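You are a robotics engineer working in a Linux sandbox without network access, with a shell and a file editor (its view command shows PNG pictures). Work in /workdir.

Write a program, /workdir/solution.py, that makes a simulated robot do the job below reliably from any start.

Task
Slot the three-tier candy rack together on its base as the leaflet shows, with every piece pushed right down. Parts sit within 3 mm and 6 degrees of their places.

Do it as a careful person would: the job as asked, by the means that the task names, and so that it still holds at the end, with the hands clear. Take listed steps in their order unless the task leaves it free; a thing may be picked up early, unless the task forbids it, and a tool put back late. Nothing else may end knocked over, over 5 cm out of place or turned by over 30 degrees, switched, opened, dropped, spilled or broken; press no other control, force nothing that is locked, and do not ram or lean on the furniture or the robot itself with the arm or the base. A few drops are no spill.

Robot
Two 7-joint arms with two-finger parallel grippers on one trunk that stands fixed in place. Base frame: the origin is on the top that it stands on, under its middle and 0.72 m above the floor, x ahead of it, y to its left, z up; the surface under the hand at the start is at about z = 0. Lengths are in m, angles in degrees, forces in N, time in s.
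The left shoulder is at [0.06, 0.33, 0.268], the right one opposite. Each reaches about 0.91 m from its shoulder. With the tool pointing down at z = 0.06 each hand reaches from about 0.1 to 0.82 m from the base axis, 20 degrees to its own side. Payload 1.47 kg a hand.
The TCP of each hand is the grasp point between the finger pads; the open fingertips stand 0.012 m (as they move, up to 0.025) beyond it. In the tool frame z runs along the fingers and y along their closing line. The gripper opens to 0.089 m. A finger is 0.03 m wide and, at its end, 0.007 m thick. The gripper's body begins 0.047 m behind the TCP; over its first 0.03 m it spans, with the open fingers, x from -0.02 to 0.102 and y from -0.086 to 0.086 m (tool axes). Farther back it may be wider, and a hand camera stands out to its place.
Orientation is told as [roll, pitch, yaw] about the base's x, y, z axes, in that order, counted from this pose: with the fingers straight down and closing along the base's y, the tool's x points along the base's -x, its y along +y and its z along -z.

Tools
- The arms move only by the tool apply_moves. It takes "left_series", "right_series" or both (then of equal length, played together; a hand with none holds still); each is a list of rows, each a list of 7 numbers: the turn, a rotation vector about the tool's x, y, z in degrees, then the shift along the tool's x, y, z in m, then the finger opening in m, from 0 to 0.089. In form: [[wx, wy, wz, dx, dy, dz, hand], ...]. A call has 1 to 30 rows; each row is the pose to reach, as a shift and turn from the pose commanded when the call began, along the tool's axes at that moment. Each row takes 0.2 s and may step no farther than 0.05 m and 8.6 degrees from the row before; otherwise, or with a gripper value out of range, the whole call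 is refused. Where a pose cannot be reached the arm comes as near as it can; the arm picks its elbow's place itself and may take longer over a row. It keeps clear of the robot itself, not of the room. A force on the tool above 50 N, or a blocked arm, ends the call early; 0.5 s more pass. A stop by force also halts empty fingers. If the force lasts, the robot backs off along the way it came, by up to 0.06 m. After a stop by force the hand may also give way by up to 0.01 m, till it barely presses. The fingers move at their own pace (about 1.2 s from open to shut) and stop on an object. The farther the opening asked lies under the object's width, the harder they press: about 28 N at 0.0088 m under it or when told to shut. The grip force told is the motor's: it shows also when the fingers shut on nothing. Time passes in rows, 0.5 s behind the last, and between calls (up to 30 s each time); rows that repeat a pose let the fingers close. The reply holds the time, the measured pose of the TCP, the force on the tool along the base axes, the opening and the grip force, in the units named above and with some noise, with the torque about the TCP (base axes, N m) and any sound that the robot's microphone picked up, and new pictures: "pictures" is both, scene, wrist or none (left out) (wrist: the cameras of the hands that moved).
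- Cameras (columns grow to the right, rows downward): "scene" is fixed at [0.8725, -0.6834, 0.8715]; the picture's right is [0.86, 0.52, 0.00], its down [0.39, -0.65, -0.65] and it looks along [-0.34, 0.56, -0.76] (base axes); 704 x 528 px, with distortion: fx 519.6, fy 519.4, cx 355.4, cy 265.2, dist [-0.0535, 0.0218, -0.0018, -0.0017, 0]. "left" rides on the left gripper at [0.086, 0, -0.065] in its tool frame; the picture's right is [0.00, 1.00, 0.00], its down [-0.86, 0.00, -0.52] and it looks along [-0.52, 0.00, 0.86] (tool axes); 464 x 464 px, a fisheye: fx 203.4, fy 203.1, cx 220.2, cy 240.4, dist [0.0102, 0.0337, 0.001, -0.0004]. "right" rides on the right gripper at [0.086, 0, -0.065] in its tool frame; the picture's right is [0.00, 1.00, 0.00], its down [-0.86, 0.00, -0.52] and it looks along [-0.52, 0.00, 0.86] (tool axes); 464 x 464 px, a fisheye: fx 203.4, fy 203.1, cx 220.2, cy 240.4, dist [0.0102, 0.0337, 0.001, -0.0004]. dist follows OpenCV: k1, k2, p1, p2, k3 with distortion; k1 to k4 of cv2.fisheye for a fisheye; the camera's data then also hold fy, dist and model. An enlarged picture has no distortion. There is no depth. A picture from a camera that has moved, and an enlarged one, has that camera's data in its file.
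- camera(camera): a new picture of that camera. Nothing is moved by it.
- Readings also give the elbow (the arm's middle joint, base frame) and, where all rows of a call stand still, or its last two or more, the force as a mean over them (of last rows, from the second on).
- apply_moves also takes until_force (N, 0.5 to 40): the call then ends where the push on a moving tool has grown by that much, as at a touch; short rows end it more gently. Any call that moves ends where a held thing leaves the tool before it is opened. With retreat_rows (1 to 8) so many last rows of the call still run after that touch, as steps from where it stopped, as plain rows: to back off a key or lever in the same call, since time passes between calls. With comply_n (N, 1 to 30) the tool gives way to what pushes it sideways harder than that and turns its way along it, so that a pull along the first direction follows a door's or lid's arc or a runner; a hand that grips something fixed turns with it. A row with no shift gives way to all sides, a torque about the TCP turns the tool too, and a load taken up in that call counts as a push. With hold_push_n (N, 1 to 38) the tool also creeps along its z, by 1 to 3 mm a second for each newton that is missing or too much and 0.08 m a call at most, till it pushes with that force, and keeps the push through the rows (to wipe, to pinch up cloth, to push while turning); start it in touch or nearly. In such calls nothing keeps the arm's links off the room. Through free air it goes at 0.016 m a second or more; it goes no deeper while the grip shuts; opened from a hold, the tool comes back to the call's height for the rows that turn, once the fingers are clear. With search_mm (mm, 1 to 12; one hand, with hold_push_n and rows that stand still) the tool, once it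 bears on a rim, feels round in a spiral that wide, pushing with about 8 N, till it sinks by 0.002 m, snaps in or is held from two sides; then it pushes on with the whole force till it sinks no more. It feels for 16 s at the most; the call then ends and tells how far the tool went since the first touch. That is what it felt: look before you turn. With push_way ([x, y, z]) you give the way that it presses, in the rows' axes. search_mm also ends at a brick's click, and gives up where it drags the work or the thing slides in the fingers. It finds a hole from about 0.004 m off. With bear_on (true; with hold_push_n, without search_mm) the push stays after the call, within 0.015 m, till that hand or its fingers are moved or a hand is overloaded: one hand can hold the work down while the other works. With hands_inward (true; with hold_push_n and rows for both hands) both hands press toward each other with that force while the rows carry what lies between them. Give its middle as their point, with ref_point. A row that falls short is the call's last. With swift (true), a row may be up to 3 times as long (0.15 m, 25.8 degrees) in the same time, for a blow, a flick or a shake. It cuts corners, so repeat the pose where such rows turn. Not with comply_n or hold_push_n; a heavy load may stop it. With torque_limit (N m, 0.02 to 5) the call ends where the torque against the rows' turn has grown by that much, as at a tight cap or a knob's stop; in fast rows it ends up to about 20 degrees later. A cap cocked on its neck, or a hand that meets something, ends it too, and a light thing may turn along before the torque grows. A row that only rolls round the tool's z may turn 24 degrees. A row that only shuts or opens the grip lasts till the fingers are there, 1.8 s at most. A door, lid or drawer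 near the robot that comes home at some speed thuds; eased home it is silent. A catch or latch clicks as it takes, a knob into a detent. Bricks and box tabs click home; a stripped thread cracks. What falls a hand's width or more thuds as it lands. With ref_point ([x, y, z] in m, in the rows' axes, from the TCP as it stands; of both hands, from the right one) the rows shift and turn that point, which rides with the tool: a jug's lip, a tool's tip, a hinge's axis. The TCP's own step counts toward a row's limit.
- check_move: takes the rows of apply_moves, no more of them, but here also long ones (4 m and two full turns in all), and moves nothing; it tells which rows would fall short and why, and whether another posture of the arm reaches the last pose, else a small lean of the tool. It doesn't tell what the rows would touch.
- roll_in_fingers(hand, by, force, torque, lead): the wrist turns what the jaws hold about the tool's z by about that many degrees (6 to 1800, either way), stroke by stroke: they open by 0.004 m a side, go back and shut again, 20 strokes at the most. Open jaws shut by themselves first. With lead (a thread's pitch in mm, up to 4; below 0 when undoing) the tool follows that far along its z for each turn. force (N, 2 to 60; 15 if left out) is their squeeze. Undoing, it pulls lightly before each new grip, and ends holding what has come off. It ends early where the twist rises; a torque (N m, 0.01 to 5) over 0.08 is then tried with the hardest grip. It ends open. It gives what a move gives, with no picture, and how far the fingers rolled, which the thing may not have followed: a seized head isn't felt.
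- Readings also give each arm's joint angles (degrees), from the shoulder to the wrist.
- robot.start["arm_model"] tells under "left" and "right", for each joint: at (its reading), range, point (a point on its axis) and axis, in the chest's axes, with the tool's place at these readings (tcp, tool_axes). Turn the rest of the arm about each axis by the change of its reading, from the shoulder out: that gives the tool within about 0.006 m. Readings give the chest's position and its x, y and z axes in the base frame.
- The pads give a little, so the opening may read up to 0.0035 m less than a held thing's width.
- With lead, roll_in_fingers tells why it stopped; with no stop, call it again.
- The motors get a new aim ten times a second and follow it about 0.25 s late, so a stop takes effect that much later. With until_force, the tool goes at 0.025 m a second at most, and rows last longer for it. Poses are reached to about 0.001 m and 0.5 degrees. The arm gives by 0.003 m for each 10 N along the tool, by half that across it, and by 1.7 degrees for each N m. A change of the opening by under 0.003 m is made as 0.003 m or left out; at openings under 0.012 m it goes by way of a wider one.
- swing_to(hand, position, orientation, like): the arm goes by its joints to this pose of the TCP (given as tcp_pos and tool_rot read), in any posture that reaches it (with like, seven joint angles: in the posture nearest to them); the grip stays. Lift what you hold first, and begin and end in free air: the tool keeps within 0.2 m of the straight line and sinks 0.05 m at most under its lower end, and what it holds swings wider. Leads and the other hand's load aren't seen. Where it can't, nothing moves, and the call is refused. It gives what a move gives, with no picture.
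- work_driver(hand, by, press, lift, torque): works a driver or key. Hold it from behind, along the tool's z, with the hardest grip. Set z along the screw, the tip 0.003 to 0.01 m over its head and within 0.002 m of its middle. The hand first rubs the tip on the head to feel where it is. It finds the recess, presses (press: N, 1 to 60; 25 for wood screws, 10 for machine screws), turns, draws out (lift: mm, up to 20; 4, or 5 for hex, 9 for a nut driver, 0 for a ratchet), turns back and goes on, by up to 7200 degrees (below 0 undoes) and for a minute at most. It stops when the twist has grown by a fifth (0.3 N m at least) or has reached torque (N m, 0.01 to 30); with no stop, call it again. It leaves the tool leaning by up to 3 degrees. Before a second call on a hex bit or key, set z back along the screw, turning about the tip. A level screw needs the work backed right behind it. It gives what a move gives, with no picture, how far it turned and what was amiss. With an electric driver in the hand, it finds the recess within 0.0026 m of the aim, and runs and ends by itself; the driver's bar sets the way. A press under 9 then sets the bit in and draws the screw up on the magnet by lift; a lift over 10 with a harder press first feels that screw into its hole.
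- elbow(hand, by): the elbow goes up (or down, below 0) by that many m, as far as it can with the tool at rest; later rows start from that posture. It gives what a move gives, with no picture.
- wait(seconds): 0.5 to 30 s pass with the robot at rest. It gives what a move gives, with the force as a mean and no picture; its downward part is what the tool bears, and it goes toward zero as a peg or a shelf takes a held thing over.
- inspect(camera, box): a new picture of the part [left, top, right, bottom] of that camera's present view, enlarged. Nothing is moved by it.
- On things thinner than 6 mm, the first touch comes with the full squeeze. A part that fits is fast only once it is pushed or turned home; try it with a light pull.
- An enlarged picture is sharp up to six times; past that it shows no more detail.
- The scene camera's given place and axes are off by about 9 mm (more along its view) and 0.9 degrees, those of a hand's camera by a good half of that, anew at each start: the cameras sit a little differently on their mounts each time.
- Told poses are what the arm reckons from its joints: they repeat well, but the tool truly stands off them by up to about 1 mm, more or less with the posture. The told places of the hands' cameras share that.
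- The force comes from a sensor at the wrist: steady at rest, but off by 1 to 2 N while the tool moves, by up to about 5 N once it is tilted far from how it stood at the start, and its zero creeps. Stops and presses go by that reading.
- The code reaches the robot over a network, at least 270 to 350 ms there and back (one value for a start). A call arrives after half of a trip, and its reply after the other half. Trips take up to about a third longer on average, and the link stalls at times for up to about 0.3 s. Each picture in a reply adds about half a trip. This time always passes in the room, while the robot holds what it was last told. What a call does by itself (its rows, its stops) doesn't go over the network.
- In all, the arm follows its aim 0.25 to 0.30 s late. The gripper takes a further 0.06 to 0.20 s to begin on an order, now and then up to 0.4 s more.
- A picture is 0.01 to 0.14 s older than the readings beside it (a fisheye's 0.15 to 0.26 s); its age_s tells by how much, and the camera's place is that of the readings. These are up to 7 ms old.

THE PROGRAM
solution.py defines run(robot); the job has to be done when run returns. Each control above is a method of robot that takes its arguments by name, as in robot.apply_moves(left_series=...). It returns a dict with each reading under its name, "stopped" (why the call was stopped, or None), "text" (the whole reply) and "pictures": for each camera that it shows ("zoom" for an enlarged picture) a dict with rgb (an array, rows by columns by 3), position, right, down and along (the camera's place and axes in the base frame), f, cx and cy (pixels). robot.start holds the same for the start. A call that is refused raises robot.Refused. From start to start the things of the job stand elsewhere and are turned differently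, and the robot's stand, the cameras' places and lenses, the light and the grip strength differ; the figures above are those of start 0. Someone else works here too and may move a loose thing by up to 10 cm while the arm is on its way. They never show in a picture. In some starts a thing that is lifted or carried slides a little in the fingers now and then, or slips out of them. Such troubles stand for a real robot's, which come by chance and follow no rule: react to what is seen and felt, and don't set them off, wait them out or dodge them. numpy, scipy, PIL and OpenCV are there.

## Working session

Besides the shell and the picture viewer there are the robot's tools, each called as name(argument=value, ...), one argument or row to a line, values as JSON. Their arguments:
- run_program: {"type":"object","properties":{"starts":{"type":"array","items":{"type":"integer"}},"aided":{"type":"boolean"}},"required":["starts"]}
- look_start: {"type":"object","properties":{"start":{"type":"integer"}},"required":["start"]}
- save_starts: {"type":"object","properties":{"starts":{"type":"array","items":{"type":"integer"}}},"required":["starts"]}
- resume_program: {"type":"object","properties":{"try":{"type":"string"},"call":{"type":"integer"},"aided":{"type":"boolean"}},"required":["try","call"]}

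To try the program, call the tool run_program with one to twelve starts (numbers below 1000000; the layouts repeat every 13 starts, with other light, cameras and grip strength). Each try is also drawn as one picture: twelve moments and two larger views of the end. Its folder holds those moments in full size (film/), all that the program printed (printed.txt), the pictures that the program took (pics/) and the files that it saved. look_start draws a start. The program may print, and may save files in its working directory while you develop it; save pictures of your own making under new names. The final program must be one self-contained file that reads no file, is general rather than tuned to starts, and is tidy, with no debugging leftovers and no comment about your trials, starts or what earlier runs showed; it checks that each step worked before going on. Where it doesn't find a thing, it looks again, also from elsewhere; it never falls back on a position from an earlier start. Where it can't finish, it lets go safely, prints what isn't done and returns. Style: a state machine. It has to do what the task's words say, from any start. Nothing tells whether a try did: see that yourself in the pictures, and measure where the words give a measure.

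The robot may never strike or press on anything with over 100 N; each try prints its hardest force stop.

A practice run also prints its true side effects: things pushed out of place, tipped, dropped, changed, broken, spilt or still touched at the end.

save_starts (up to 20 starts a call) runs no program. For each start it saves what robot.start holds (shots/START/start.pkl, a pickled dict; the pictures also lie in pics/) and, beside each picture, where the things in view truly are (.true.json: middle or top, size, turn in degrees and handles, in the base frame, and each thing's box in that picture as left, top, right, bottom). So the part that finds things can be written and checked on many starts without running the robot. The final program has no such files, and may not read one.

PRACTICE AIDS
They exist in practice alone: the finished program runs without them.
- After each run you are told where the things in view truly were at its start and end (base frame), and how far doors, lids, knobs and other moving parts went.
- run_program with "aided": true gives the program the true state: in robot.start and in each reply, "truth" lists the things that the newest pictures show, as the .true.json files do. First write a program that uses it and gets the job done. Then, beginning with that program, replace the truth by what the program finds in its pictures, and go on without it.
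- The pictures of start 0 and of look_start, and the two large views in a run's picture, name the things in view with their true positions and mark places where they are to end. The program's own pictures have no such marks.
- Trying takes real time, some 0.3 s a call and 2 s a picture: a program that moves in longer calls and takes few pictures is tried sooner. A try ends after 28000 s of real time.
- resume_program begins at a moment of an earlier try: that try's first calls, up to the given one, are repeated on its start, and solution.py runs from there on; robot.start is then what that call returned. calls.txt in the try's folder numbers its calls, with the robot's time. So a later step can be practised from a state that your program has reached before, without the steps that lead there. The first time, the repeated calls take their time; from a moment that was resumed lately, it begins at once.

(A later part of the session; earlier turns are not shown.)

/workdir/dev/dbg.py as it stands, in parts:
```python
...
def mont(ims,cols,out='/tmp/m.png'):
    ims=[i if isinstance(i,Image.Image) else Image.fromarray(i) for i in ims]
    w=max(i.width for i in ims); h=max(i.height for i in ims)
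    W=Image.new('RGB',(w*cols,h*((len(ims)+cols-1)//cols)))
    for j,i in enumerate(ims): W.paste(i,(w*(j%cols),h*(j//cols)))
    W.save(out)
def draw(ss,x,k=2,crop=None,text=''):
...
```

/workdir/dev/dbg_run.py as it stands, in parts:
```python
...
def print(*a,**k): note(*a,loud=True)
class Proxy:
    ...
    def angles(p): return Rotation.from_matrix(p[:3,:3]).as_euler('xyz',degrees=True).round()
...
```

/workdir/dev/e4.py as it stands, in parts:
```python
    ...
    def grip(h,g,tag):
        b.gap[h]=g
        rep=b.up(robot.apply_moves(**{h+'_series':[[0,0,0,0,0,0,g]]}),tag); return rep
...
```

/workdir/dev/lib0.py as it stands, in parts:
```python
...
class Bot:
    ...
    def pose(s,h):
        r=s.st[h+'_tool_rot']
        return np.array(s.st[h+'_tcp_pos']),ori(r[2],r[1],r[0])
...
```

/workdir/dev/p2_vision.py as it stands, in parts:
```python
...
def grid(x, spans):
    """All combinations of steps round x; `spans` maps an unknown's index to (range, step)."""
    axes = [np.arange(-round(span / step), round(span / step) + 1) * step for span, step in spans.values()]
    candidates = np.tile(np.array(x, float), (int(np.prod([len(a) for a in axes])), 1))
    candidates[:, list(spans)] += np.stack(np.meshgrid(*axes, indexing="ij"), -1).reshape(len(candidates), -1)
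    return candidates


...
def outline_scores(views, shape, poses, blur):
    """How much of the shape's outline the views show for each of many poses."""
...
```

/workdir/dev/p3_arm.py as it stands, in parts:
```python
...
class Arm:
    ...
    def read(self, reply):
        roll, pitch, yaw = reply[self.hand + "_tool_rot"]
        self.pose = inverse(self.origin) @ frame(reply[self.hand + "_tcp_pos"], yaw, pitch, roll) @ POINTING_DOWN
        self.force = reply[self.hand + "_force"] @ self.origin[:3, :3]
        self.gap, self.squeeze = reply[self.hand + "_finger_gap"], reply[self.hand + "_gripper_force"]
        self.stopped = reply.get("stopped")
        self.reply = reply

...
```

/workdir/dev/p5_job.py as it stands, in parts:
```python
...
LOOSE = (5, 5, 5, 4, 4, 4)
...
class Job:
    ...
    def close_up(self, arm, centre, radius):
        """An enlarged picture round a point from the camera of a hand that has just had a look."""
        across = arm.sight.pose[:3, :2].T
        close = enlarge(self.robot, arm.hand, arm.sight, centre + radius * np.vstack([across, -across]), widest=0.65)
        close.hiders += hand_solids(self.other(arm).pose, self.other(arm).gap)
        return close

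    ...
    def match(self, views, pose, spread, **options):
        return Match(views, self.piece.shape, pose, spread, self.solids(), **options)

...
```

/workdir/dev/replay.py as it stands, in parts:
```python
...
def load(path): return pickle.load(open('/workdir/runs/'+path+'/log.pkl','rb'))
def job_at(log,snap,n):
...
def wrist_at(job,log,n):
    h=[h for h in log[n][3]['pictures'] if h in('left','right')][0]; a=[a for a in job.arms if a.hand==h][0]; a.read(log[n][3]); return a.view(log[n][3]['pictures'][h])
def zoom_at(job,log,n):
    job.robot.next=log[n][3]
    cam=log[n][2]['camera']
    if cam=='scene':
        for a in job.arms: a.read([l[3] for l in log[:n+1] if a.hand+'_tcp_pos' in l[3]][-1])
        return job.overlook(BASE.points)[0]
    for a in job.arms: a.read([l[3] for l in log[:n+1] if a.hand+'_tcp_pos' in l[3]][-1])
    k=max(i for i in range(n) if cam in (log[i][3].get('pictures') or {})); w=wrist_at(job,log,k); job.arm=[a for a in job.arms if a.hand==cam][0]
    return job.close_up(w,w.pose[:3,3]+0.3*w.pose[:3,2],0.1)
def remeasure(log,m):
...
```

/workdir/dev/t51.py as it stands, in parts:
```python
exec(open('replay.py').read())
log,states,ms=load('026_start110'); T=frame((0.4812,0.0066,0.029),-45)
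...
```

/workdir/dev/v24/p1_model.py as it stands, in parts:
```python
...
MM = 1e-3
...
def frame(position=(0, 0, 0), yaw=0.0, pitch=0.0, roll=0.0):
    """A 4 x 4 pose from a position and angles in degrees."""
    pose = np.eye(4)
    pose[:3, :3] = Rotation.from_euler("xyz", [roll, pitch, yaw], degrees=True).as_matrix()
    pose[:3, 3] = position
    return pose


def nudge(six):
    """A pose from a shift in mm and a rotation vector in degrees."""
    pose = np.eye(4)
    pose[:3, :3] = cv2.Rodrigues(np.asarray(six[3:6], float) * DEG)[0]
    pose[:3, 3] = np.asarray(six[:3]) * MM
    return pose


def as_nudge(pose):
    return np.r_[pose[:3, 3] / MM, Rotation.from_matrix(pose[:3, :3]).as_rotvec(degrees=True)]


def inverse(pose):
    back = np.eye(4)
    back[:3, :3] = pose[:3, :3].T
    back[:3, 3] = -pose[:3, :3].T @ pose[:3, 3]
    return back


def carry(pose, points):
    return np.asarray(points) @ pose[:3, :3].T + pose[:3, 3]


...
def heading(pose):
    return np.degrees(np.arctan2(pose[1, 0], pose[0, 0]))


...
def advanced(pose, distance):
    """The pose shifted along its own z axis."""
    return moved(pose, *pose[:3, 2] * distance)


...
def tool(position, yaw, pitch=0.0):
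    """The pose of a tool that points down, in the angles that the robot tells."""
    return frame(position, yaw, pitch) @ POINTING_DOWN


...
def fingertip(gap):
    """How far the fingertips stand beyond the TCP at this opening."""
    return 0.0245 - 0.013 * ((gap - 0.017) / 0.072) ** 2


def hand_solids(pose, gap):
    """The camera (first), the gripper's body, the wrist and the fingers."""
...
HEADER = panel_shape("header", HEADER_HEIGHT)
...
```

```bash
cd /workdir/dev; grep -n "hand_over\|second hand" ../runs/02[2-3]*/notes.txt | cut -c1-220 | head -40
python - <<'E'
import re
s=open('replay.py').read()
s=s.replace("""    k=max(i for i in range(n) if cam in (log[i][3].get('pictures') or {})); w=wrist_at(job,log,k); job.arm=[a for a in job.arms if a.hand==cam][0]
    return job.close_up(w,w.pose[:3,3]+0.3*w.pose[:3,2],0.1)""","""    k=max(i for i in range(n) if cam in (log[i][3].get('pictures') or {})); w=wrist_at(job,log,k); a=[a for a in job.arms if a.hand==cam][0]; a.sight=w
    return job.close_up(a,w.pose[:3,3]+0.3*w.pose[:3,2],0.1)""")
open('replay.py','w').write(s)
E
```

```text
../runs/022_start43/notes.txt:30:72 hand_over left side 198.6 r [-184.2  120.2  261. ] [ -45.    1. -180.] loose true-est [-0.4 -1.5  0.9] tilt 45 grip 14 w9 direct cpu 0.5
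../runs/022_start44/notes.txt:169:291 hand_over lip 1 738.9 l [ -83.4 -138.9  323.7] [-56.  43.  26.] loose true-est [0.  0.3 0.7] tilt 66 grip 1 w6 direct cpu 0.7
../runs/022_start44/notes.txt:203:351 hand_over lip 2 881.6 l [ -41.9 -119.6  281.7] [  58.  -43. -155.] loose true-est [ 0.2  0.3 -0.1] tilt 67 grip 4 w6 direct cpu 0.6
../runs/022_start44/notes.txt:251:   REFUSED swing_to hand_over header it found no way there; nothing moved
../runs/022_start44/notes.txt:254:462 hand_over header 1128.0 r [-104.5  -38.1  338.6] [ -90.    6. -134.] loose true-est [ 1.  -1.2  0.4] tilt 90 grip 2 w6 direct cpu 1.3
../runs/022_start45/notes.txt:44:86 hand_over right side 230.7 l [ -80.1 -115.1  325.5] [  45.  -30. -135.] loose true-est [-1.3  0.4 -0.1] tilt 52 grip 9 w9 direct cpu 0.6
../runs/022_start46/notes.txt:212:   REFUSED swing_to hand_over header it found no way there; nothing moved
../runs/022_start46/notes.txt:215:326 hand_over header 834.0 r [-81.7 -18.9 341.2] [ -90.    3. -136.] loose true-est [-1.4  1.3 -0.2] tilt 90 grip 2 w6 direct cpu 0.8
../runs/023_start43/notes.txt:161:238 hand_over header 678.3 l [-211.4   32.6  278.6] [ 37.  -2. 180.] loose true-est [  1.9  27.4 -27. ] tilt 61 grip 2 w6 direct cpu 1.3
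../runs/023_start43/notes.txt:162:header: the second hand does not see it
../runs/023_start43/notes.txt:167:247 hand_over header 697.4 l [-234.    32.5  281. ] [  36.   -2. -180.] loose true-est [  1.9  28.2 -30. ] tilt 61 grip 8 w6 direct cpu 1.3
../runs/023_start43/notes.txt:168:header: the second hand does not see it
../runs/023_start43/notes.txt:173:255 hand_over header 715.8 l [-188.7   33.1  279.3] [ 37.  -1. 180.] loose true-est [  1.5  26.2 -29.1] tilt 62 grip 14 w6 direct cpu 1.3
../runs/023_start43/notes.txt:174:header: the second hand does not see it
../runs/023_start43/notes.txt:179:263 hand_over header 734.5 l [-191.8   17.7  267.5] [  38.   10. -163.] loose true-est [ -0.7  27.5 -29.8] tilt 64 grip 0 w6 direct cpu 1.1
../runs/023_start43/notes.txt:180:header: the second hand does not see it
../runs/023_start43/notes.txt:185:271 hand_over header 752.7 l [-222.6   52.2  291.1] [ 39. -13. 161.] loose true-est [  3.2  24.8 -31.8] tilt 68 grip 4 w6 direct cpu 35.4
../runs/023_start43/notes.txt:186:header: the second hand does not see it
../runs/023_start43/notes.txt:191:279 hand_over header 830.5 l [-235.7   33.7  313.8] [ 37. -31. 178.] loose true-est [-13.1  28.  -30. ] tilt 73 grip 3 w6 direct cpu 0.9
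../runs/023_start43/notes.txt:192:header: the second hand does not see it
../runs/023_start43/notes.txt:197:287 hand_over header 849.1 l [-211.9   32.6  278.9] [ 37.  -2. 179.] loose true-est [  3.1  29.6 -35.5] tilt 71 grip 2 w6 direct cpu 1.0
../runs/023_start43/notes.txt:198:header: the second hand does not see it
../runs/023_start44/notes.txt:233:375 hand_over header 1064.7 r [-44.  -20.5 292. ] [45.  3. 43.] loose true-est [  4.5  -6.1 -12.5] tilt 58 grip 3 w6 direct cpu 1.6
../runs/023_start44/notes.txt:234:header: the second hand does not see it
../runs/023_start44/notes.txt:239:384 hand_over header 1083.8 r [-27.7  -4.6 292. ] [45.  3. 43.] loose true-est [  4.5  -6.  -13.7] tilt 59 grip 9 w6 direct cpu 1.3
../runs/023_start44/notes.txt:240:header: the second hand does not see it
../runs/023_start44/notes.txt:245:392 hand_over header 1103.6 r [-59.7 -36.  290.8] [44.  3. 43.] loose true-est [  5.2  -6.8 -13.2] tilt 59 grip 15 w6 direct cpu 1.1
../runs/023_start44/notes.txt:246:header: the second hand does not see it
../runs/023_start44/notes.txt:251:400 hand_over header 1123.2 r [-65.4 -23.5 278.4] [45. 16. 58.] loose true-est [  5.3  -7.9 -13.7] tilt 62 grip 1 w6 direct cpu 2.4
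../runs/023_start44/notes.txt:252:header: the second hand does not see it
../runs/023_start44/notes.txt:257:408 hand_over header 1151.2 r [-44.6 -19.8 291. ] [46.  3. 43.] loose true-est [  5.1  -5.8 -12.8] tilt 60 grip 3 w6 direct cpu 2.9
../runs/023_start44/notes.txt:258:header: the second hand does not see it
../runs/023_start44/notes.txt:263:416 hand_over header 1168.9 r [-27.7 -21.1 307.6] [ 49. -12.  29.] loose true-est [  6.2  -4.6 -14.6] tilt 63 grip 5 w6 direct cpu 1.9
../runs/023_start44/notes.txt:271:427 hand_over header 1193.1 r [-54.3  -4.9 272.5] [48. 16. 57.] loose true-est [  4.7  -6.8 -12.5] tilt 64 grip 7 w6 direct cpu 1.1
../runs/023_start44/notes.txt:279:438 hand_over header 1218.0 r [ -8.1 -10.3 310.7] [ 48. -11.  29.] loose true-est [  6.2  -6.2 -15.3] tilt 65 grip 11 w6 direct cpu 1.0
../runs/023_start44/notes.txt:280:header: the second hand does not see it
../runs/023_start46/notes.txt:240:364 hand_over divider 1 1039.3 r [-79.7 -79.8 316.1] [ -46.   -0. -136.] loose true-est [-0.1  1.2 -0.4] tilt 45 grip 34 w6 direct cpu 0.6
../runs/023_start49/notes.txt:34:98 hand_over left side 303.9 r [-185.1  120.4  259.4] [ -46.    1. -180.] loose true-est [ 0.4 -1.1  1.1] tilt 45 grip 14 w9 direct cpu 0.5
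../runs/023_start49/notes.txt:94:189 hand_over shelf 2 581.6 r [-154.9   36.7  328.4] [-0. -5. 90.] loose true-est [ 0.9 -0.1 -0.9] tilt 5 grip 14 w55 direct cpu 0.9
../runs/023_start54/notes.txt:176:277 hand_over divider 1 859.5 l [-197.5  262.   -24.6] [-90.  -1.  -2.] loose true-est [ 66.7 -16.3  28.5] tilt 0 grip 123 w34 INDIRECT cpu 0.0
```

```bash
cd /workdir/dev; cat > t55.py <<'E'
exec(open('replay.py').read())
ims=[]
for run in sys.argv[1:]:
    log,states,ms=load(run)
    for st in [s for s in states if s['name']=='hand_over'][:3]:
        b=st['before']
        ns=[n for n in range(st['n0'],st['n1']) if b['hand'] in (log[n][3].get('pictures') or {})]
        if not ns: continue
        n=ns[0]; job=job_at(log,b,n); v=wrist_at(job,log,n); arm=job.arm; shape=job.piece.shape
        pads=advanced(v.tool,fingertip(arm.gap)-0.005); angles=np.arange(-80,81,2)
        poses=np.array([pads@frame(pitch=a)@inverse(pads)@v.tool@arm.hold for a in angles])
        sc=outline_scores([v],shape,poses,2.0)
        top=np.argsort(-sc)[:5]
        res=[(job.match([v],poses[i],LOOSE,reaches=(10,6,4,2.5,1.5)),angles[i]) for i in [40,*top]]
        T=frame((0.535,-0.055,0.029)) if abs(heading(arm.origin))<10 else frame((0.4812,0.0066,0.029),-45)
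        tr=[t for l in log[:n+1] for t in l[3].get('truth',[]) if shape.name.split()[-1] in t['name']]
        print(run,n,shape.name,arm.grip.width)
        for m,a in res:
            c=carry(m.pose,{'side':(0,0,.055),'lip':(0,0,.0375),'header':(0,0,.056),'divider':(0,0,.009)}.get(shape.name,(0,0,-.0045)))
            d=min((carry(inverse(T),t['centre'])-c for t in tr[-5:]),key=np.linalg.norm)
            print('   a',a,'sup %.2f ev %.2f seen %.2f'%(m.support,m.evidence,m.seen),'err',d/MM,'slip',as_nudge(inverse(v.tool)@m.pose@arm.grip.pose))
        m=max(res,key=lambda r:r[0].evidence)[0]
        ims.append(draw(m.sightings,m.change,1,text=run+' %d'%n))
mont(ims[:8],4)
E
python t55.py 023_start43 023_start44 023_start46 023_start49 022_start44 2>&1 | tail -80
```

```text
   a -26 sup 0.37 ev -0.20 seen 0.22 err [  2.42  12.12 -14.7 ] slip [  7.76  -0.02   1.75  -0.77 -24.9    0.56]
   a -20 sup 0.46 ev -0.13 seen 0.21 err [  2.97  15.12 -18.5 ] slip [  6.46   0.08   1.38  -0.43 -20.95   0.01]
   a -28 sup 0.35 ev -0.22 seen 0.23 err [  2.08  11.06 -13.03] slip [  8.24   0.17   2.26  -0.42 -27.18   0.82]
023_start43 248 header 0.015
   a 0 sup 0.26 ev -0.22 seen 0.18 err [25.69 28.39  2.88] slip [-2.65 -0.26  3.49  0.81 -1.49  0.35]
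   a -24 sup 0.40 ev -0.17 seen 0.22 err [  2.46  15.07 -17.79] slip [  6.25   0.37   2.05   0.28 -22.65   0.04]
   a -22 sup 0.45 ev -0.14 seen 0.21 err [  2.73  15.76 -19.52] slip [  6.47   0.26   1.32   0.03 -21.02  -0.2 ]
   a -26 sup 0.41 ev -0.16 seen 0.21 err [  2.15  13.63 -17.04] slip [  7.46   0.58   2.18   0.76 -24.98   0.27]
   a -20 sup 0.44 ev -0.15 seen 0.22 err [  2.79  16.48 -19.52] slip [  5.61   0.29   1.98   0.11 -20.07  -0.28]
   a -28 sup 0.38 ev -0.19 seen 0.22 err [  1.91  12.82 -16.17] slip [  8.14   0.78   2.26   1.01 -26.69   0.4 ]
023_start43 256 header 0.015
   a 0 sup 0.25 ev -0.23 seen 0.19 err [  2.46  25.81 -30.58] slip [-4.4  -0.18  5.77  0.83 -2.86  1.18]
   a -24 sup 0.42 ev -0.16 seen 0.22 err [  3.22  13.54 -17.02] slip [  6.29  -0.     2.03  -0.68 -22.41   0.07]
   a -22 sup 0.45 ev -0.14 seen 0.21 err [  3.47  13.47 -19.06] slip [  7.38  -0.23   0.72  -0.77 -21.88   0.01]
   a -28 sup 0.37 ev -0.20 seen 0.23 err [  2.67  10.86 -14.75] slip [  8.14   0.25   2.61   0.03 -26.83   0.58]
   a -26 sup 0.39 ev -0.18 seen 0.22 err [  2.89  11.97 -15.43] slip [  7.29   0.1    2.22  -0.47 -24.97   0.36]
   a -30 sup 0.36 ev -0.21 seen 0.23 err [  2.33   9.95 -12.83] slip [  8.44   0.44   3.11   0.33 -29.16   0.85]
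023_start44 377 header 0.015
   a 0 sup 0.76 ev 0.06 seen 0.22 err [  5.5   -5.71 -12.55] slip [ 1.1  -0.56 -1.13 -3.58  0.6  -0.59]
   a -14 sup 0.93 ev 0.20 seen 0.26 err [-0.6   0.28 -0.76] slip [  6.95  -0.65  -2.58  -3.83 -14.7   -0.24]
   a -46 sup 0.65 ev -0.02 seen 0.35 err [-3.69  5.79 30.16] slip [ 16.6   -0.67   1.03  -3.78 -46.21   0.83]
   a -26 sup 0.75 ev 0.07 seen 0.29 err [-3.08  3.78 11.02] slip [ 10.42  -0.67  -1.52  -3.85 -26.6    0.14]
   a -48 sup 0.67 ev -0.00 seen 0.35 err [-3.68  5.79 30.09] slip [ 16.71  -0.67   0.93  -3.79 -46.27   0.83]
   a -44 sup 0.66 ev -0.00 seen 0.35 err [-3.68  5.78 30.14] slip [ 16.63  -0.68   0.99  -3.79 -46.22   0.83]
023_start44 385 header 0.015
   a 0 sup 0.75 ev 0.06 seen 0.22 err [  4.5   -5.96 -13.72] slip [ 1.75 -0.51 -1.66 -3.68  0.22 -0.67]
   a -14 sup 0.94 ev 0.21 seen 0.26 err [-0.85  0.63 -1.71] slip [  7.26  -0.69  -2.78  -3.82 -15.09  -0.22]
   a -26 sup 0.76 ev 0.08 seen 0.29 err [-2.82  3.7  11.16] slip [  7.43  -0.55   0.62  -3.83 -24.49   0.13]
   a -16 sup 0.94 ev 0.21 seen 0.26 err [-0.88  0.68 -1.75] slip [  7.39  -0.7   -2.86  -3.81 -15.2   -0.21]
   a -46 sup 0.68 ev 0.01 seen 0.35 err [-3.84  6.03 29.17] slip [ 16.71  -0.7    0.99  -3.79 -46.29   0.82]
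   a -12 sup 0.94 ev 0.21 seen 0.26 err [-0.78  0.57 -1.63] slip [  6.96  -0.68  -2.54  -3.81 -14.83  -0.22]
023_start44 393 header 0.015
   a 0 sup 0.78 ev 0.07 seen 0.22 err [  4.75  -6.33 -13.27] slip [ 1.2  -0.53 -0.99 -3.54  0.17 -0.57]
   a -46 sup 0.65 ev -0.01 seen 0.35 err [-3.61  5.68 29.44] slip [ 16.11  -0.67   1.48  -3.78 -45.97   0.82]
   a -48 sup 0.65 ev -0.02 seen 0.35 err [-3.62  5.68 29.47] slip [ 16.09  -0.66   1.52  -3.77 -45.96   0.82]
   a -44 sup 0.66 ev -0.00 seen 0.35 err [-3.62  5.69 29.58] slip [ 15.89  -0.66   1.65  -3.77 -45.85   0.82]
   a -14 sup 0.94 ev 0.21 seen 0.26 err [-0.61  0.3  -1.71] slip [  7.25  -0.67  -2.69  -3.8  -15.18  -0.2 ]
   a -26 sup 0.73 ev 0.05 seen 0.29 err [-3.26  3.89  9.22] slip [ 12.57  -0.82  -3.02  -3.82 -28.33   0.23]
023_start46 366 divider 0.026000000000000002
   a 0 sup 0.94 ev 0.32 seen 0.39 err [-0.26  0.61 -0.67] slip [-0.82  0.28  1.26  0.21 -1.04  0.62]
   a 0 sup 0.94 ev 0.32 seen 0.39 err [-0.26  0.61 -0.67] slip [-0.82  0.28  1.26  0.21 -1.04  0.62]
   a 2 sup 0.91 ev 0.29 seen 0.39 err [-0.28  0.54 -0.71] slip [-0.78  0.29  1.18  0.2  -0.99  0.64]
   a -2 sup 0.93 ev 0.31 seen 0.39 err [-0.23  0.75 -0.6 ] slip [-0.91  0.28  1.41  0.17 -1.13  0.65]
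   a 4 sup 0.92 ev 0.30 seen 0.39 err [-0.29  0.51 -0.73] slip [-0.76  0.27  1.14  0.15 -0.96  0.63]
   a -4 sup 0.93 ev 0.31 seen 0.39 err [-0.22  0.77 -0.58] slip [-0.92  0.27  1.44  0.19 -1.17  0.62]
023_start49 100 side 0.03
   a 0 sup 0.82 ev 0.19 seen 0.40 err [ 0.92 -1.04  0.18] slip [-0.68  0.68 -0.39  0.69 -0.42  0.15]
   a 0 sup 0.82 ev 0.19 seen 0.40 err [ 0.92 -1.04  0.18] slip [-0.68  0.68 -0.39  0.69 -0.42  0.15]
   a 2 sup 0.82 ev 0.18 seen 0.40 err [ 0.9  -1.04  0.2 ] slip [-0.7   0.69 -0.38  0.71 -0.41  0.18]
   a -2 sup 0.82 ev 0.18 seen 0.40 err [ 0.92 -1.04  0.18] slip [-0.69  0.68 -0.39  0.69 -0.43  0.15]
   a 4 sup 0.82 ev 0.18 seen 0.40 err [ 0.9  -1.04  0.2 ] slip [-0.7   0.69 -0.38  0.7  -0.41  0.17]
   a -4 sup 0.82 ev 0.19 seen 0.40 err [ 0.91 -1.04  0.18] slip [-0.68  0.69 -0.38  0.7  -0.43  0.16]
023_start49 191 two-slot shelf 0.055
   a 0 sup 0.96 ev 0.70 seen 0.90 err [ 0.05  0.62 -0.35] slip [-0.13  0.55 -0.86  0.49 -0.25  0.21]
   a 0 sup 0.96 ev 0.70 seen 0.90 err [ 0.05  0.62 -0.35] slip [-0.13  0.55 -0.86  0.49 -0.25  0.21]
   a -2 sup 0.96 ev 0.70 seen 0.91 err [ 0.05  0.65 -0.35] slip [-0.14  0.55 -0.85  0.5  -0.26  0.2 ]
   a 2 sup 0.96 ev 0.70 seen 0.90 err [ 0.04  0.65 -0.33] slip [-0.15  0.55 -0.84  0.5  -0.25  0.19]
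   a -6 sup 0.51 ev -0.29 seen 0.73 err [ -4.25   1.36 -12.02] slip [ 1.24  0.94 -3.41 -1.01 -6.61 -2.05]
   a -4 sup 0.96 ev 0.70 seen 0.91 err [ 0.04  0.66 -0.41] slip [-0.14  0.58 -0.85  0.56 -0.3   0.19]
022_start44 293 lip 0.075
   a 0 sup 0.93 ev 0.24 seen 0.31 err [ 0.75  0.48 -0.25] slip [ 1.36  0.71 -2.52 -0.13 -0.18 -0.07]
   a 0 sup 0.93 ev 0.24 seen 0.31 err [ 0.75  0.48 -0.25] slip [ 1.36  0.71 -2.52 -0.13 -0.18 -0.07]
   a -2 sup 0.94 ev 0.25 seen 0.31 err [ 0.73  0.48 -0.23] slip [ 1.33  0.69 -2.52 -0.17 -0.18 -0.08]
   a 2 sup 0.93 ev 0.25 seen 0.31 err [ 0.75  0.48 -0.26] slip [ 1.36  0.71 -2.52 -0.12 -0.18 -0.08]
   a -4 sup 0.75 ev 0.08 seen 0.31 err [-2.59 -2.16  2.43] slip [-3.51  2.96 -2.67  4.15 -0.17 -0.07]
   a -6 sup 0.69 ev 0.02 seen 0.35 err [-7.49 -2.85  8.33] slip [-10.98  -0.48  -2.58  -2.36  -0.17  -0.06]
022_start44 353 lip 0.075
   a 0 sup 0.84 ev 0.18 seen 0.42 err [-0.15  0.28 -1.07] slip [-0.06  1.14 -2.04  0.88 -0.31  0.54]
   a 0 sup 0.84 ev 0.18 seen 0.42 err [-0.15  0.28 -1.07] slip [-0.06  1.14 -2.04  0.88 -0.31  0.54]
   a 2 sup 0.84 ev 0.18 seen 0.42 err [-0.13  0.29 -1.08] slip [-0.05  1.13 -2.06  0.86 -0.29  0.54]
   a -2 sup 0.83 ev 0.17 seen 0.42 err [-0.14  0.3  -1.09] slip [-0.04  1.13 -2.07  0.87 -0.3   0.54]
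   a 4 sup 0.64 ev -0.03 seen 0.41 err [-2.72 -0.83  1.6 ] slip [-3.93  0.95 -2.03  0.63 -0.33  0.53]
   a 6 sup 0.64 ev -0.03 seen 0.41 err [-2.71 -0.82  1.6 ] slip [-3.92  0.94 -2.04  0.61 -0.32  0.53]
022_start44 463 header 0.006
   a 0 sup 0.57 ev -0.09 seen 0.34 err [0.13 0.26 1.18] slip [-0.02 -0.06 -0.35 -0.74 -0.32  0.03]
   a -18 sup 0.68 ev 0.01 seen 0.29 err [-5.14 -9.3   1.19] slip [  0.63  -0.14  -2.23  -1.98 -11.3   -0.08]
   a -16 sup 0.66 ev -0.01 seen 0.30 err [-5.35 -7.87  0.75] slip [-0.83 -0.18 -1.49 -1.49 -9.03  0.01]
   a -14 sup 0.65 ev -0.02 seen 0.30 err [-4.21 -7.99  0.72] slip [-0.77 -0.17 -2.48 -1.39 -8.38  0.03]
   a -20 sup 0.63 ev -0.03 seen 0.30 err [-7.76 -9.22  0.67] slip [-3.43 -0.2  -0.73 -1.73 -9.08  0.03]
   a -12 sup 0.63 ev -0.03 seen 0.31 err [-3.63 -6.28  0.86] slip [-0.17 -0.18 -1.83 -1.34 -7.35  0.03]
```

```bash
cd /workdir/dev; cat > t55.py <<'E'
exec(open('replay.py').read())
ims=[]
for run in sys.argv[1:]:
    log,states,ms=load(run)
    for st in [s for s in states if s['name']=='hand_over'][:3]:
        b=st['before']
        ns=[n for n in range(st['n0'],st['n1']) if b['hand'] in (log[n][3].get('pictures') or {})]
        n2=[n for n in range(st['n0'],st['n1']) if {'left':'right','right':'left'}[b['hand']] in (log[n][3].get('pictures') or {})]
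        if not ns: continue
        n=ns[0]; job=job_at(log,b,n); v=wrist_at(job,log,n); arm=job.arm; shape=job.piece.shape
        w=wrist_at(job,log,n2[0]); w.hiders+=hand_solids(arm.pose,arm.gap)
        pads=advanced(v.tool,fingertip(arm.gap)-0.005); angles=np.arange(-80,81,2)
        poses=np.array([pads@frame(pitch=a)@inverse(pads)@v.tool@arm.hold for a in angles])
        sc=outline_scores([v,w],shape,poses,2.0)
        peaks=[i for i in np.argsort(-sc) if sc[i]==sc[max(0,i-2):i+3].max()][:4]
        res=[(job.match([v,w],poses[i],LOOSE,reaches=(10,6,4,2.5,1.5)),angles[i]) for i in [40,*peaks]]
        T=frame((0.535,-0.055,0.029)) if abs(heading(arm.origin))<10 else frame((0.4812,0.0066,0.029),-45)
        tr=[t for l in log[:n+1] for t in l[3].get('truth',[]) if shape.name.split()[-1] in t['name']]
        print(run,n,shape.name,arm.grip.width)
        m0=max(res,key=lambda r:r[0].evidence)[0]
        for m,a in res:
            if m is not m0 and a!=0: continue
            c=carry(m.pose,{'side':(0,0,.055),'lip':(0,0,.0375),'header':(0,0,.056),'divider':(0,0,.009)}.get(shape.name,(0,0,-.0045)))
            d=min((carry(inverse(T),t['centre'])-c for t in tr[-5:]),key=np.linalg.norm)
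            print('  *'[2*(m is m0)],'a',a,'sup %.2f ev %.2f seen %.2f'%(m.support,m.evidence,m.seen),'err',d/MM,'slip',as_nudge(inverse(v.tool)@m.pose@arm.grip.pose))
        if shape is HEADER and len(ims)<8 and not any(run in i.info.get('t','') for i in ims):
            for k in (0,1): ims.append(draw(m0.sightings[k:k+1],m0.change,1,text=run+' %d'%n)); ims[-1].info['t']=run
mont(ims[:8],4)
E
python t55.py 023_start43 023_start44 023_start46 023_start49 022_start44 022_start46 2>&1 | tail -80
```

```text
023_start43 240 header 0.015
  a 0 sup 0.25 ev -0.57 seen 0.29 err [  3.12  28.68 -33.55] slip [-3.04 -0.63  3.36  0.34  0.07  0.65]
* a 58 sup 0.28 ev -0.51 seen 0.37 err [  2.32  87.67 -48.15] slip [-21.72  -2.5   13.69  -0.27  61.5    3.67]
023_start43 248 header 0.015
  a 0 sup 0.24 ev -0.56 seen 0.29 err [25.53 28.79 -0.61] slip [-0.51  0.23  3.61  1.51  0.35  0.03]
* a 80 sup 0.31 ev -0.36 seen 0.30 err [ 22.72 108.61   0.64] slip [-22.19  -0.3   23.46   1.44  83.49   3.11]
023_start43 256 header 0.015
  a 0 sup 0.27 ev -0.55 seen 0.30 err [  4.17  29.01 -34.17] slip [-2.5  -0.47  3.56 -0.07  1.36 -0.28]
* a 54 sup 0.34 ev -0.47 seen 0.37 err [-42.11  84.59 -11.12] slip [-15.71   0.34  11.04   0.05  57.53  -1.02]
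023_start44 377 header 0.015
* a 0 sup 0.41 ev -0.37 seen 0.29 err [  7.41  -7.89 -16.41] slip [ 2.47  1.    0.31  0.36 -0.84 -0.64]
023_start44 385 header 0.015
  a 0 sup 0.36 ev -0.45 seen 0.29 err [  6.66  -8.45 -17.01] slip [ 2.01  0.79 -0.2  -0.18 -0.48 -0.66]
* a -14 sup 0.46 ev -0.43 seen 0.54 err [ 1.87 -2.46 -3.82] slip [  2.15   0.39   1.55  -1.47 -10.64  -0.09]
023_start44 393 header 0.015
* a 0 sup 0.43 ev -0.33 seen 0.29 err [  6.77  -8.73 -16.63] slip [ 1.4   0.55  0.21 -0.68  0.38 -0.62]
023_start46 366 divider 0.026000000000000002
* a 0 sup 0.88 ev 0.39 seen 0.39 err [-0.43 -0.03 -1.04] slip [-0.35  0.32  0.62  0.09 -0.8   0.75]
  a 0 sup 0.88 ev 0.39 seen 0.39 err [-0.43 -0.03 -1.04] slip [-0.35  0.32  0.62  0.09 -0.8   0.75]
023_start49 100 side 0.03
* a 0 sup 0.77 ev 0.18 seen 0.41 err [ 0.89 -1.06  0.15] slip [-0.68  0.62 -0.43  0.64 -0.43  0.12]
023_start49 191 two-slot shelf 0.055
* a 0 sup 0.93 ev 1.34 seen 1.00 err [ 0.24  0.33 -0.51] slip [ 0.12  0.48 -1.12  0.48 -0.2   0.29]
  a 0 sup 0.93 ev 1.34 seen 1.00 err [ 0.24  0.33 -0.51] slip [ 0.12  0.48 -1.12  0.48 -0.2   0.29]
022_start44 293 lip 0.075
* a 0 sup 0.85 ev 0.31 seen 0.31 err [ 0.59  0.43 -0.09] slip [ 1.12  0.67 -2.48 -0.2  -0.13 -0.08]
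  a 0 sup 0.85 ev 0.31 seen 0.31 err [ 0.59  0.43 -0.09] slip [ 1.12  0.67 -2.48 -0.2  -0.13 -0.08]
022_start44 353 lip 0.075
* a 0 sup 0.74 ev 0.13 seen 0.42 err [ 0.08  0.34 -1.12] slip [ 0.1   1.07 -2.18  0.85 -0.11  0.51]
  a 0 sup 0.74 ev 0.13 seen 0.42 err [ 0.08  0.34 -1.12] slip [ 0.1   1.07 -2.18  0.85 -0.11  0.51]
022_start44 463 header 0.006
  a 0 sup 0.67 ev -0.00 seen 0.34 err [-0.47  0.74  0.31] slip [ 0.4  -0.01  0.41  0.14 -0.92  0.02]
* a 2 sup 0.71 ev 0.08 seen 0.34 err [-1.05  1.89  0.47] slip [ 1.58 -0.01  1.64  0.14 -0.69  0.01]
022_start46 328 header 0.006
  a 0 sup 0.84 ev 0.29 seen 0.33 err [-1.85  1.07 -0.47] slip [-0.02  0.08  1.49  0.19  0.68  0.11]
* a 10 sup 0.84 ev 0.29 seen 0.35 err [-4.42  8.13 -0.35] slip [-4.28  0.06  1.68  0.17  7.52  0.13]
```

View /tmp/m.png

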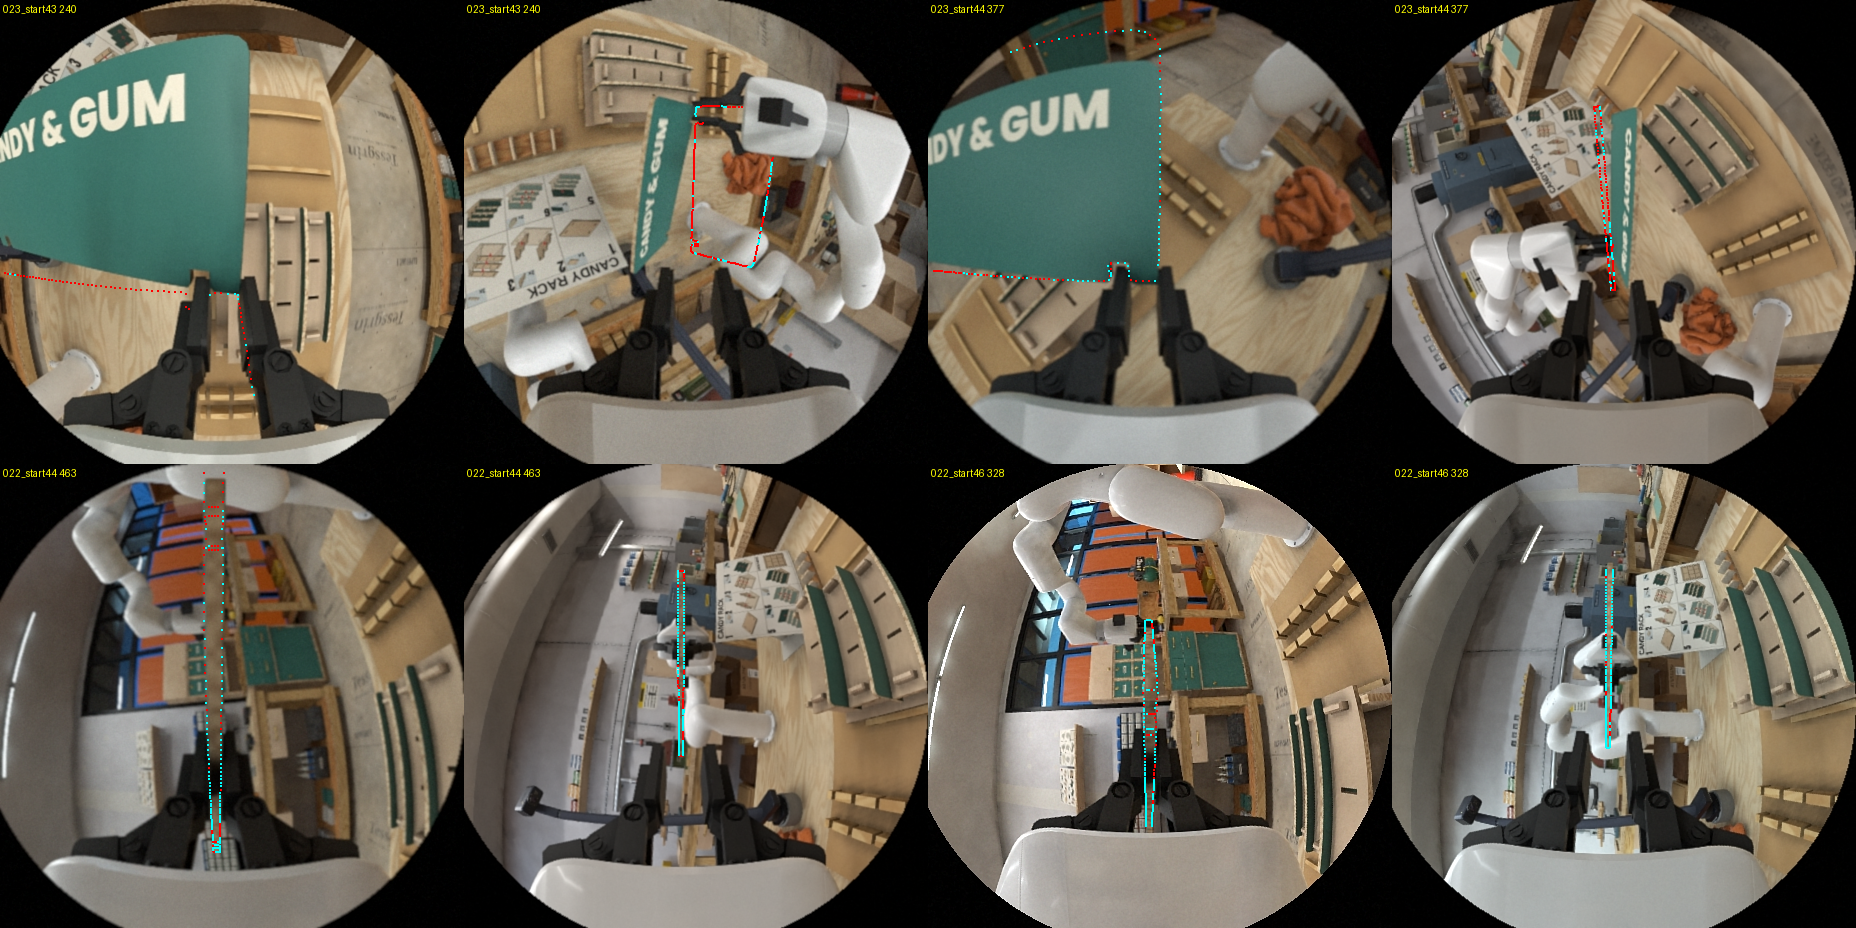

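```bash
cd /workdir/dev; cat > t55.py <<'E'
exec(open('replay.py').read())
ims=[]
for run in sys.argv[1:]:
    log,states,ms=load(run)
    for st in [s for s in states if s['name']=='hand_over'][:7]:
        b=st['before']
        ns=[n for n in range(st['n0'],st['n1']) if b['hand'] in (log[n][3].get('pictures') or {})]
        if not ns: continue
        n=ns[0]; job=job_at(log,b,n); v=wrist_at(job,log,n); arm=job.arm; shape=job.piece.shape
        if not arm.grip.flush: continue
        t0=time.time()
        pads=advanced(v.tool,fingertip(arm.gap)-0.003); sw=grid(np.zeros(6),{3:(20,2),4:(60,2)})
        poses=np.array([pads@nudge(x)@inverse(pads)@v.tool@arm.hold for x in sw])
        sc=outline_scores([v],shape,poses,3.0)
        res=[(job.match([v],poses[i],LOOSE,reaches=(10,6,4,2.5,1.5)),sw[i][3:5]) for i in [len(sw)//2,*np.argsort(-sc)[:12]]]
        T=frame((0.535,-0.055,0.029)) if abs(heading(arm.origin))<10 else frame((0.4812,0.0066,0.029),-45)
        tr=[t for l in log[:n+1] for t in l[3].get('truth',[]) if shape.name.split()[-1] in t['name']]
        print(run,n,shape.name,arm.grip.width,'%.1f s'%(time.time()-t0))
        m0=max(res,key=lambda r:r[0].support)[0]
        for k,(m,a) in enumerate(res):
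            if m is not m0 and k: continue
            c=carry(m.pose,{'side':(0,0,.055),'lip':(0,0,.0375),'header':(0,0,.056),'divider':(0,0,.009)}.get(shape.name,(0,0,-.0045)))
            d=min((carry(inverse(T),t['centre'])-c for t in tr[-5:]),key=np.linalg.norm)
            print('  *'[2*(m is m0)],k,'a',a,'sup %.2f ev %.2f seen %.2f'%(m.support,m.evidence,m.seen),'err',d/MM,'slip',as_nudge(inverse(v.tool)@m.pose@arm.grip.pose))
E
python t55.py 023_start43 023_start44 023_start46 023_start49 022_start44 022_start45 022_start43 2>&1 | tail -80
```

```text
023_start43 240 header 0.015 0.7 s
  0 a [0. 0.] sup 0.21 ev -0.26 seen 0.19 err [  1.75  27.39 -26.98] slip [-6.47  0.24  7.77  1.19 -3.26  1.21]
* 6 a [-12. -24.] sup 0.82 ev 0.14 seen 0.30 err [ 0.06  1.04 -0.04] slip [ 10.26  -4.44  -0.29 -11.25 -25.3    2.25]
023_start43 248 header 0.015 0.7 s
  0 a [0. 0.] sup 0.26 ev -0.22 seen 0.18 err [25.69 28.39  2.88] slip [-2.65 -0.26  3.49  0.81 -1.49  0.35]
* 12 a [-10.  -8.] sup 0.82 ev 0.10 seen 0.23 err [  2.01  11.49 -12.2 ] slip [  0.37  -3.75   2.07 -10.28  -8.14   1.27]
023_start43 256 header 0.015 0.7 s
  0 a [0. 0.] sup 0.25 ev -0.23 seen 0.19 err [  2.46  25.81 -30.58] slip [-4.4  -0.18  5.77  0.83 -2.86  1.18]
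* 6 a [-10. -22.] sup 0.95 ev 0.26 seen 0.31 err [-0.52  0.03 -0.43] slip [ 13.1   -4.69  -1.53 -11.16 -28.39   2.19]
023_start43 264 header 0.015 0.7 s
  0 a [0. 0.] sup 0.18 ev -0.28 seen 0.19 err [ -1.06  27.29 -22.9 ] slip [-5.36  0.11  6.36  0.7  -2.74  1.16]
* 10 a [-14. -24.] sup 0.95 ev 0.26 seen 0.32 err [ 0.59 -0.11 -0.5 ] slip [ 13.35  -4.67  -1.31 -10.98 -29.31   1.95]
023_start43 272 header 0.015 0.7 s
  0 a [0. 0.] sup 0.29 ev -0.22 seen 0.19 err [ -8.54  -7.01 -16.15] slip [-4.95 -0.51  5.83  0.5  -4.56  1.81]
* 6 a [ -8. -28.] sup 0.91 ev 0.22 seen 0.32 err [ 0.16 -0.2  -0.18] slip [ 14.7   -4.27  -1.29 -10.39 -32.27   1.67]
023_start43 280 header 0.015 0.7 s
  0 a [0. 0.] sup 0.29 ev -0.22 seen 0.20 err [-12.52  28.89 -14.43] slip [-8.05 -0.39  8.25  0.05 -2.81  1.59]
* 1 a [-12. -30.] sup 0.82 ev 0.15 seen 0.32 err [0.9  2.57 0.13] slip [  9.84  -3.47   2.29 -10.53 -30.39   2.  ]
023_start43 288 header 0.015 0.7 s
  0 a [0. 0.] sup 0.22 ev -0.26 seen 0.19 err [-14.67  29.3   -0.02] slip [-8.02  0.03  8.29  0.91 -2.82  1.27]
* 2 a [-10. -32.] sup 0.95 ev 0.28 seen 0.34 err [-0.35  0.42 -0.46] slip [ 16.55  -4.35  -0.58 -10.63 -37.17   2.41]
023_start44 377 header 0.015 0.5 s
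  0 a [0. 0.] sup 0.76 ev 0.06 seen 0.22 err [  5.5   -5.71 -12.55] slip [ 1.1  -0.56 -1.13 -3.58  0.6  -0.59]
* 7 a [ -4. -14.] sup 0.93 ev 0.21 seen 0.26 err [-0.45  0.13 -0.6 ] slip [  6.41  -0.61  -2.18  -3.83 -14.23  -0.27]
023_start44 385 header 0.015 0.7 s
  0 a [0. 0.] sup 0.75 ev 0.06 seen 0.22 err [  4.5   -5.96 -13.72] slip [ 1.75 -0.51 -1.66 -3.68  0.22 -0.67]
* 1 a [ -4. -14.] sup 0.93 ev 0.20 seen 0.26 err [-0.64  0.46 -1.46] slip [  6.45  -0.63  -2.16  -3.83 -14.39  -0.24]
023_start44 393 header 0.015 0.5 s
  0 a [0. 0.] sup 0.78 ev 0.07 seen 0.22 err [  4.75  -6.33 -13.27] slip [ 1.2  -0.53 -0.99 -3.54  0.17 -0.57]
* 3 a [ -4. -14.] sup 0.93 ev 0.21 seen 0.26 err [-0.58  0.27 -1.66] slip [  7.12  -0.67  -2.61  -3.81 -15.07  -0.2 ]
023_start44 401 header 0.015 0.6 s
  0 a [0. 0.] sup 0.47 ev -0.12 seen 0.21 err [  6.61  -9.15 -12.74] slip [-0.13  0.13  0.99 -1.66  2.42 -0.57]
* 2 a [ -4. -14.] sup 0.97 ev 0.24 seen 0.26 err [-0.47  0.6  -0.55] slip [  6.12  -0.68  -1.79  -3.83 -14.35  -0.16]
023_start44 409 header 0.015 0.5 s
  0 a [0. 0.] sup 0.79 ev 0.08 seen 0.22 err [-5.43  4.76  9.24] slip [ 1.74 -0.39 -1.43 -3.44 -0.78 -0.85]
* 2 a [ -4. -14.] sup 0.95 ev 0.22 seen 0.26 err [ 0.14  0.48 -0.61] slip [  6.85  -0.52  -2.13  -3.57 -15.65  -0.43]
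023_start44 417 header 0.015 0.5 s
  0 a [0. 0.] sup 0.78 ev 0.08 seen 0.22 err [3.04 8.77 9.88] slip [ 4.24 -0.96 -3.44 -2.85 -3.06 -0.24]
* 11 a [ -6. -14.] sup 0.95 ev 0.21 seen 0.26 err [ 0.4   0.2  -0.19] slip [  6.54  -0.48  -1.8   -3.45 -15.87  -0.32]
023_start44 428 header 0.015 0.6 s
  0 a [0. 0.] sup 0.74 ev 0.05 seen 0.21 err [ 6.05 -8.45 -6.66] slip [ 0.81 -0.51 -0.98 -3.42  1.38 -0.55]
* 2 a [ -4. -16.] sup 0.91 ev 0.19 seen 0.26 err [ 0.6   0.26 -0.41] slip [  5.83  -0.56  -1.04  -3.41 -15.75   0.02]
023_start46 366 divider 0.026000000000000002 0.4 s
  0 a [0. 0.] sup 0.94 ev 0.32 seen 0.39 err [-0.26  0.61 -0.67] slip [-0.82  0.28  1.26  0.21 -1.04  0.62]
* 4 a [-10.   0.] sup 0.94 ev 0.32 seen 0.39 err [-0.34  0.78 -0.54] slip [-0.81 -0.31  1.45 -1.35 -1.21  0.56]
023_start49 100 side 0.03 1.1 s
  0 a [0. 0.] sup 0.82 ev 0.19 seen 0.40 err [ 0.92 -1.04  0.18] slip [-0.68  0.68 -0.39  0.69 -0.42  0.15]
* 3 a [ 2. -2.] sup 0.82 ev 0.19 seen 0.40 err [ 0.91 -1.04  0.19] slip [-0.69  0.69 -0.39  0.7  -0.42  0.17]
023_start49 191 two-slot shelf 0.055 0.6 s
  0 a [0. 0.] sup 0.96 ev 0.70 seen 0.90 err [ 0.05  0.62 -0.35] slip [-0.13  0.55 -0.86  0.49 -0.25  0.21]
* 9 a [-2. -2.] sup 0.96 ev 0.70 seen 0.91 err [ 0.04  0.65 -0.36] slip [-0.15  0.55 -0.85  0.49 -0.27  0.2 ]
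022_start44 293 lip 0.075 0.6 s
  0 a [0. 0.] sup 0.93 ev 0.24 seen 0.31 err [ 0.75  0.48 -0.25] slip [ 1.36  0.71 -2.52 -0.13 -0.18 -0.07]
* 11 a [-6.  2.] sup 0.94 ev 0.25 seen 0.31 err [ 0.7   0.48 -0.19] slip [ 1.28  0.65 -2.51 -0.24 -0.17 -0.08]
022_start44 353 lip 0.075 0.8 s
  0 a [0. 0.] sup 0.84 ev 0.18 seen 0.42 err [-0.15  0.28 -1.07] slip [-0.06  1.14 -2.04  0.88 -0.31  0.54]
* 9 a [4. 0.] sup 0.84 ev 0.19 seen 0.42 err [-0.14  0.28 -1.08] slip [-0.06  1.14 -2.06  0.88 -0.29  0.54]
022_start45 88 side 0.03 1.0 s
* 0 a [0. 0.] sup 0.82 ev 0.16 seen 0.35 err [-2.26  1.65  0.03] slip [ 0.48  0.24 -3.51  0.01  0.31  0.07]
022_start43 74 side 0.03 1.2 s
  0 a [0. 0.] sup 0.80 ev 0.16 seen 0.41 err [ 0.1  -1.5  -0.89] slip [-0.03  0.22 -3.18  0.37 -0.24  0.05]
* 8 a [ 0. -4.] sup 0.80 ev 0.17 seen 0.41 err [ 0.08 -1.51 -0.87] slip [-0.04  0.2  -3.16  0.36 -0.25  0.05]
```

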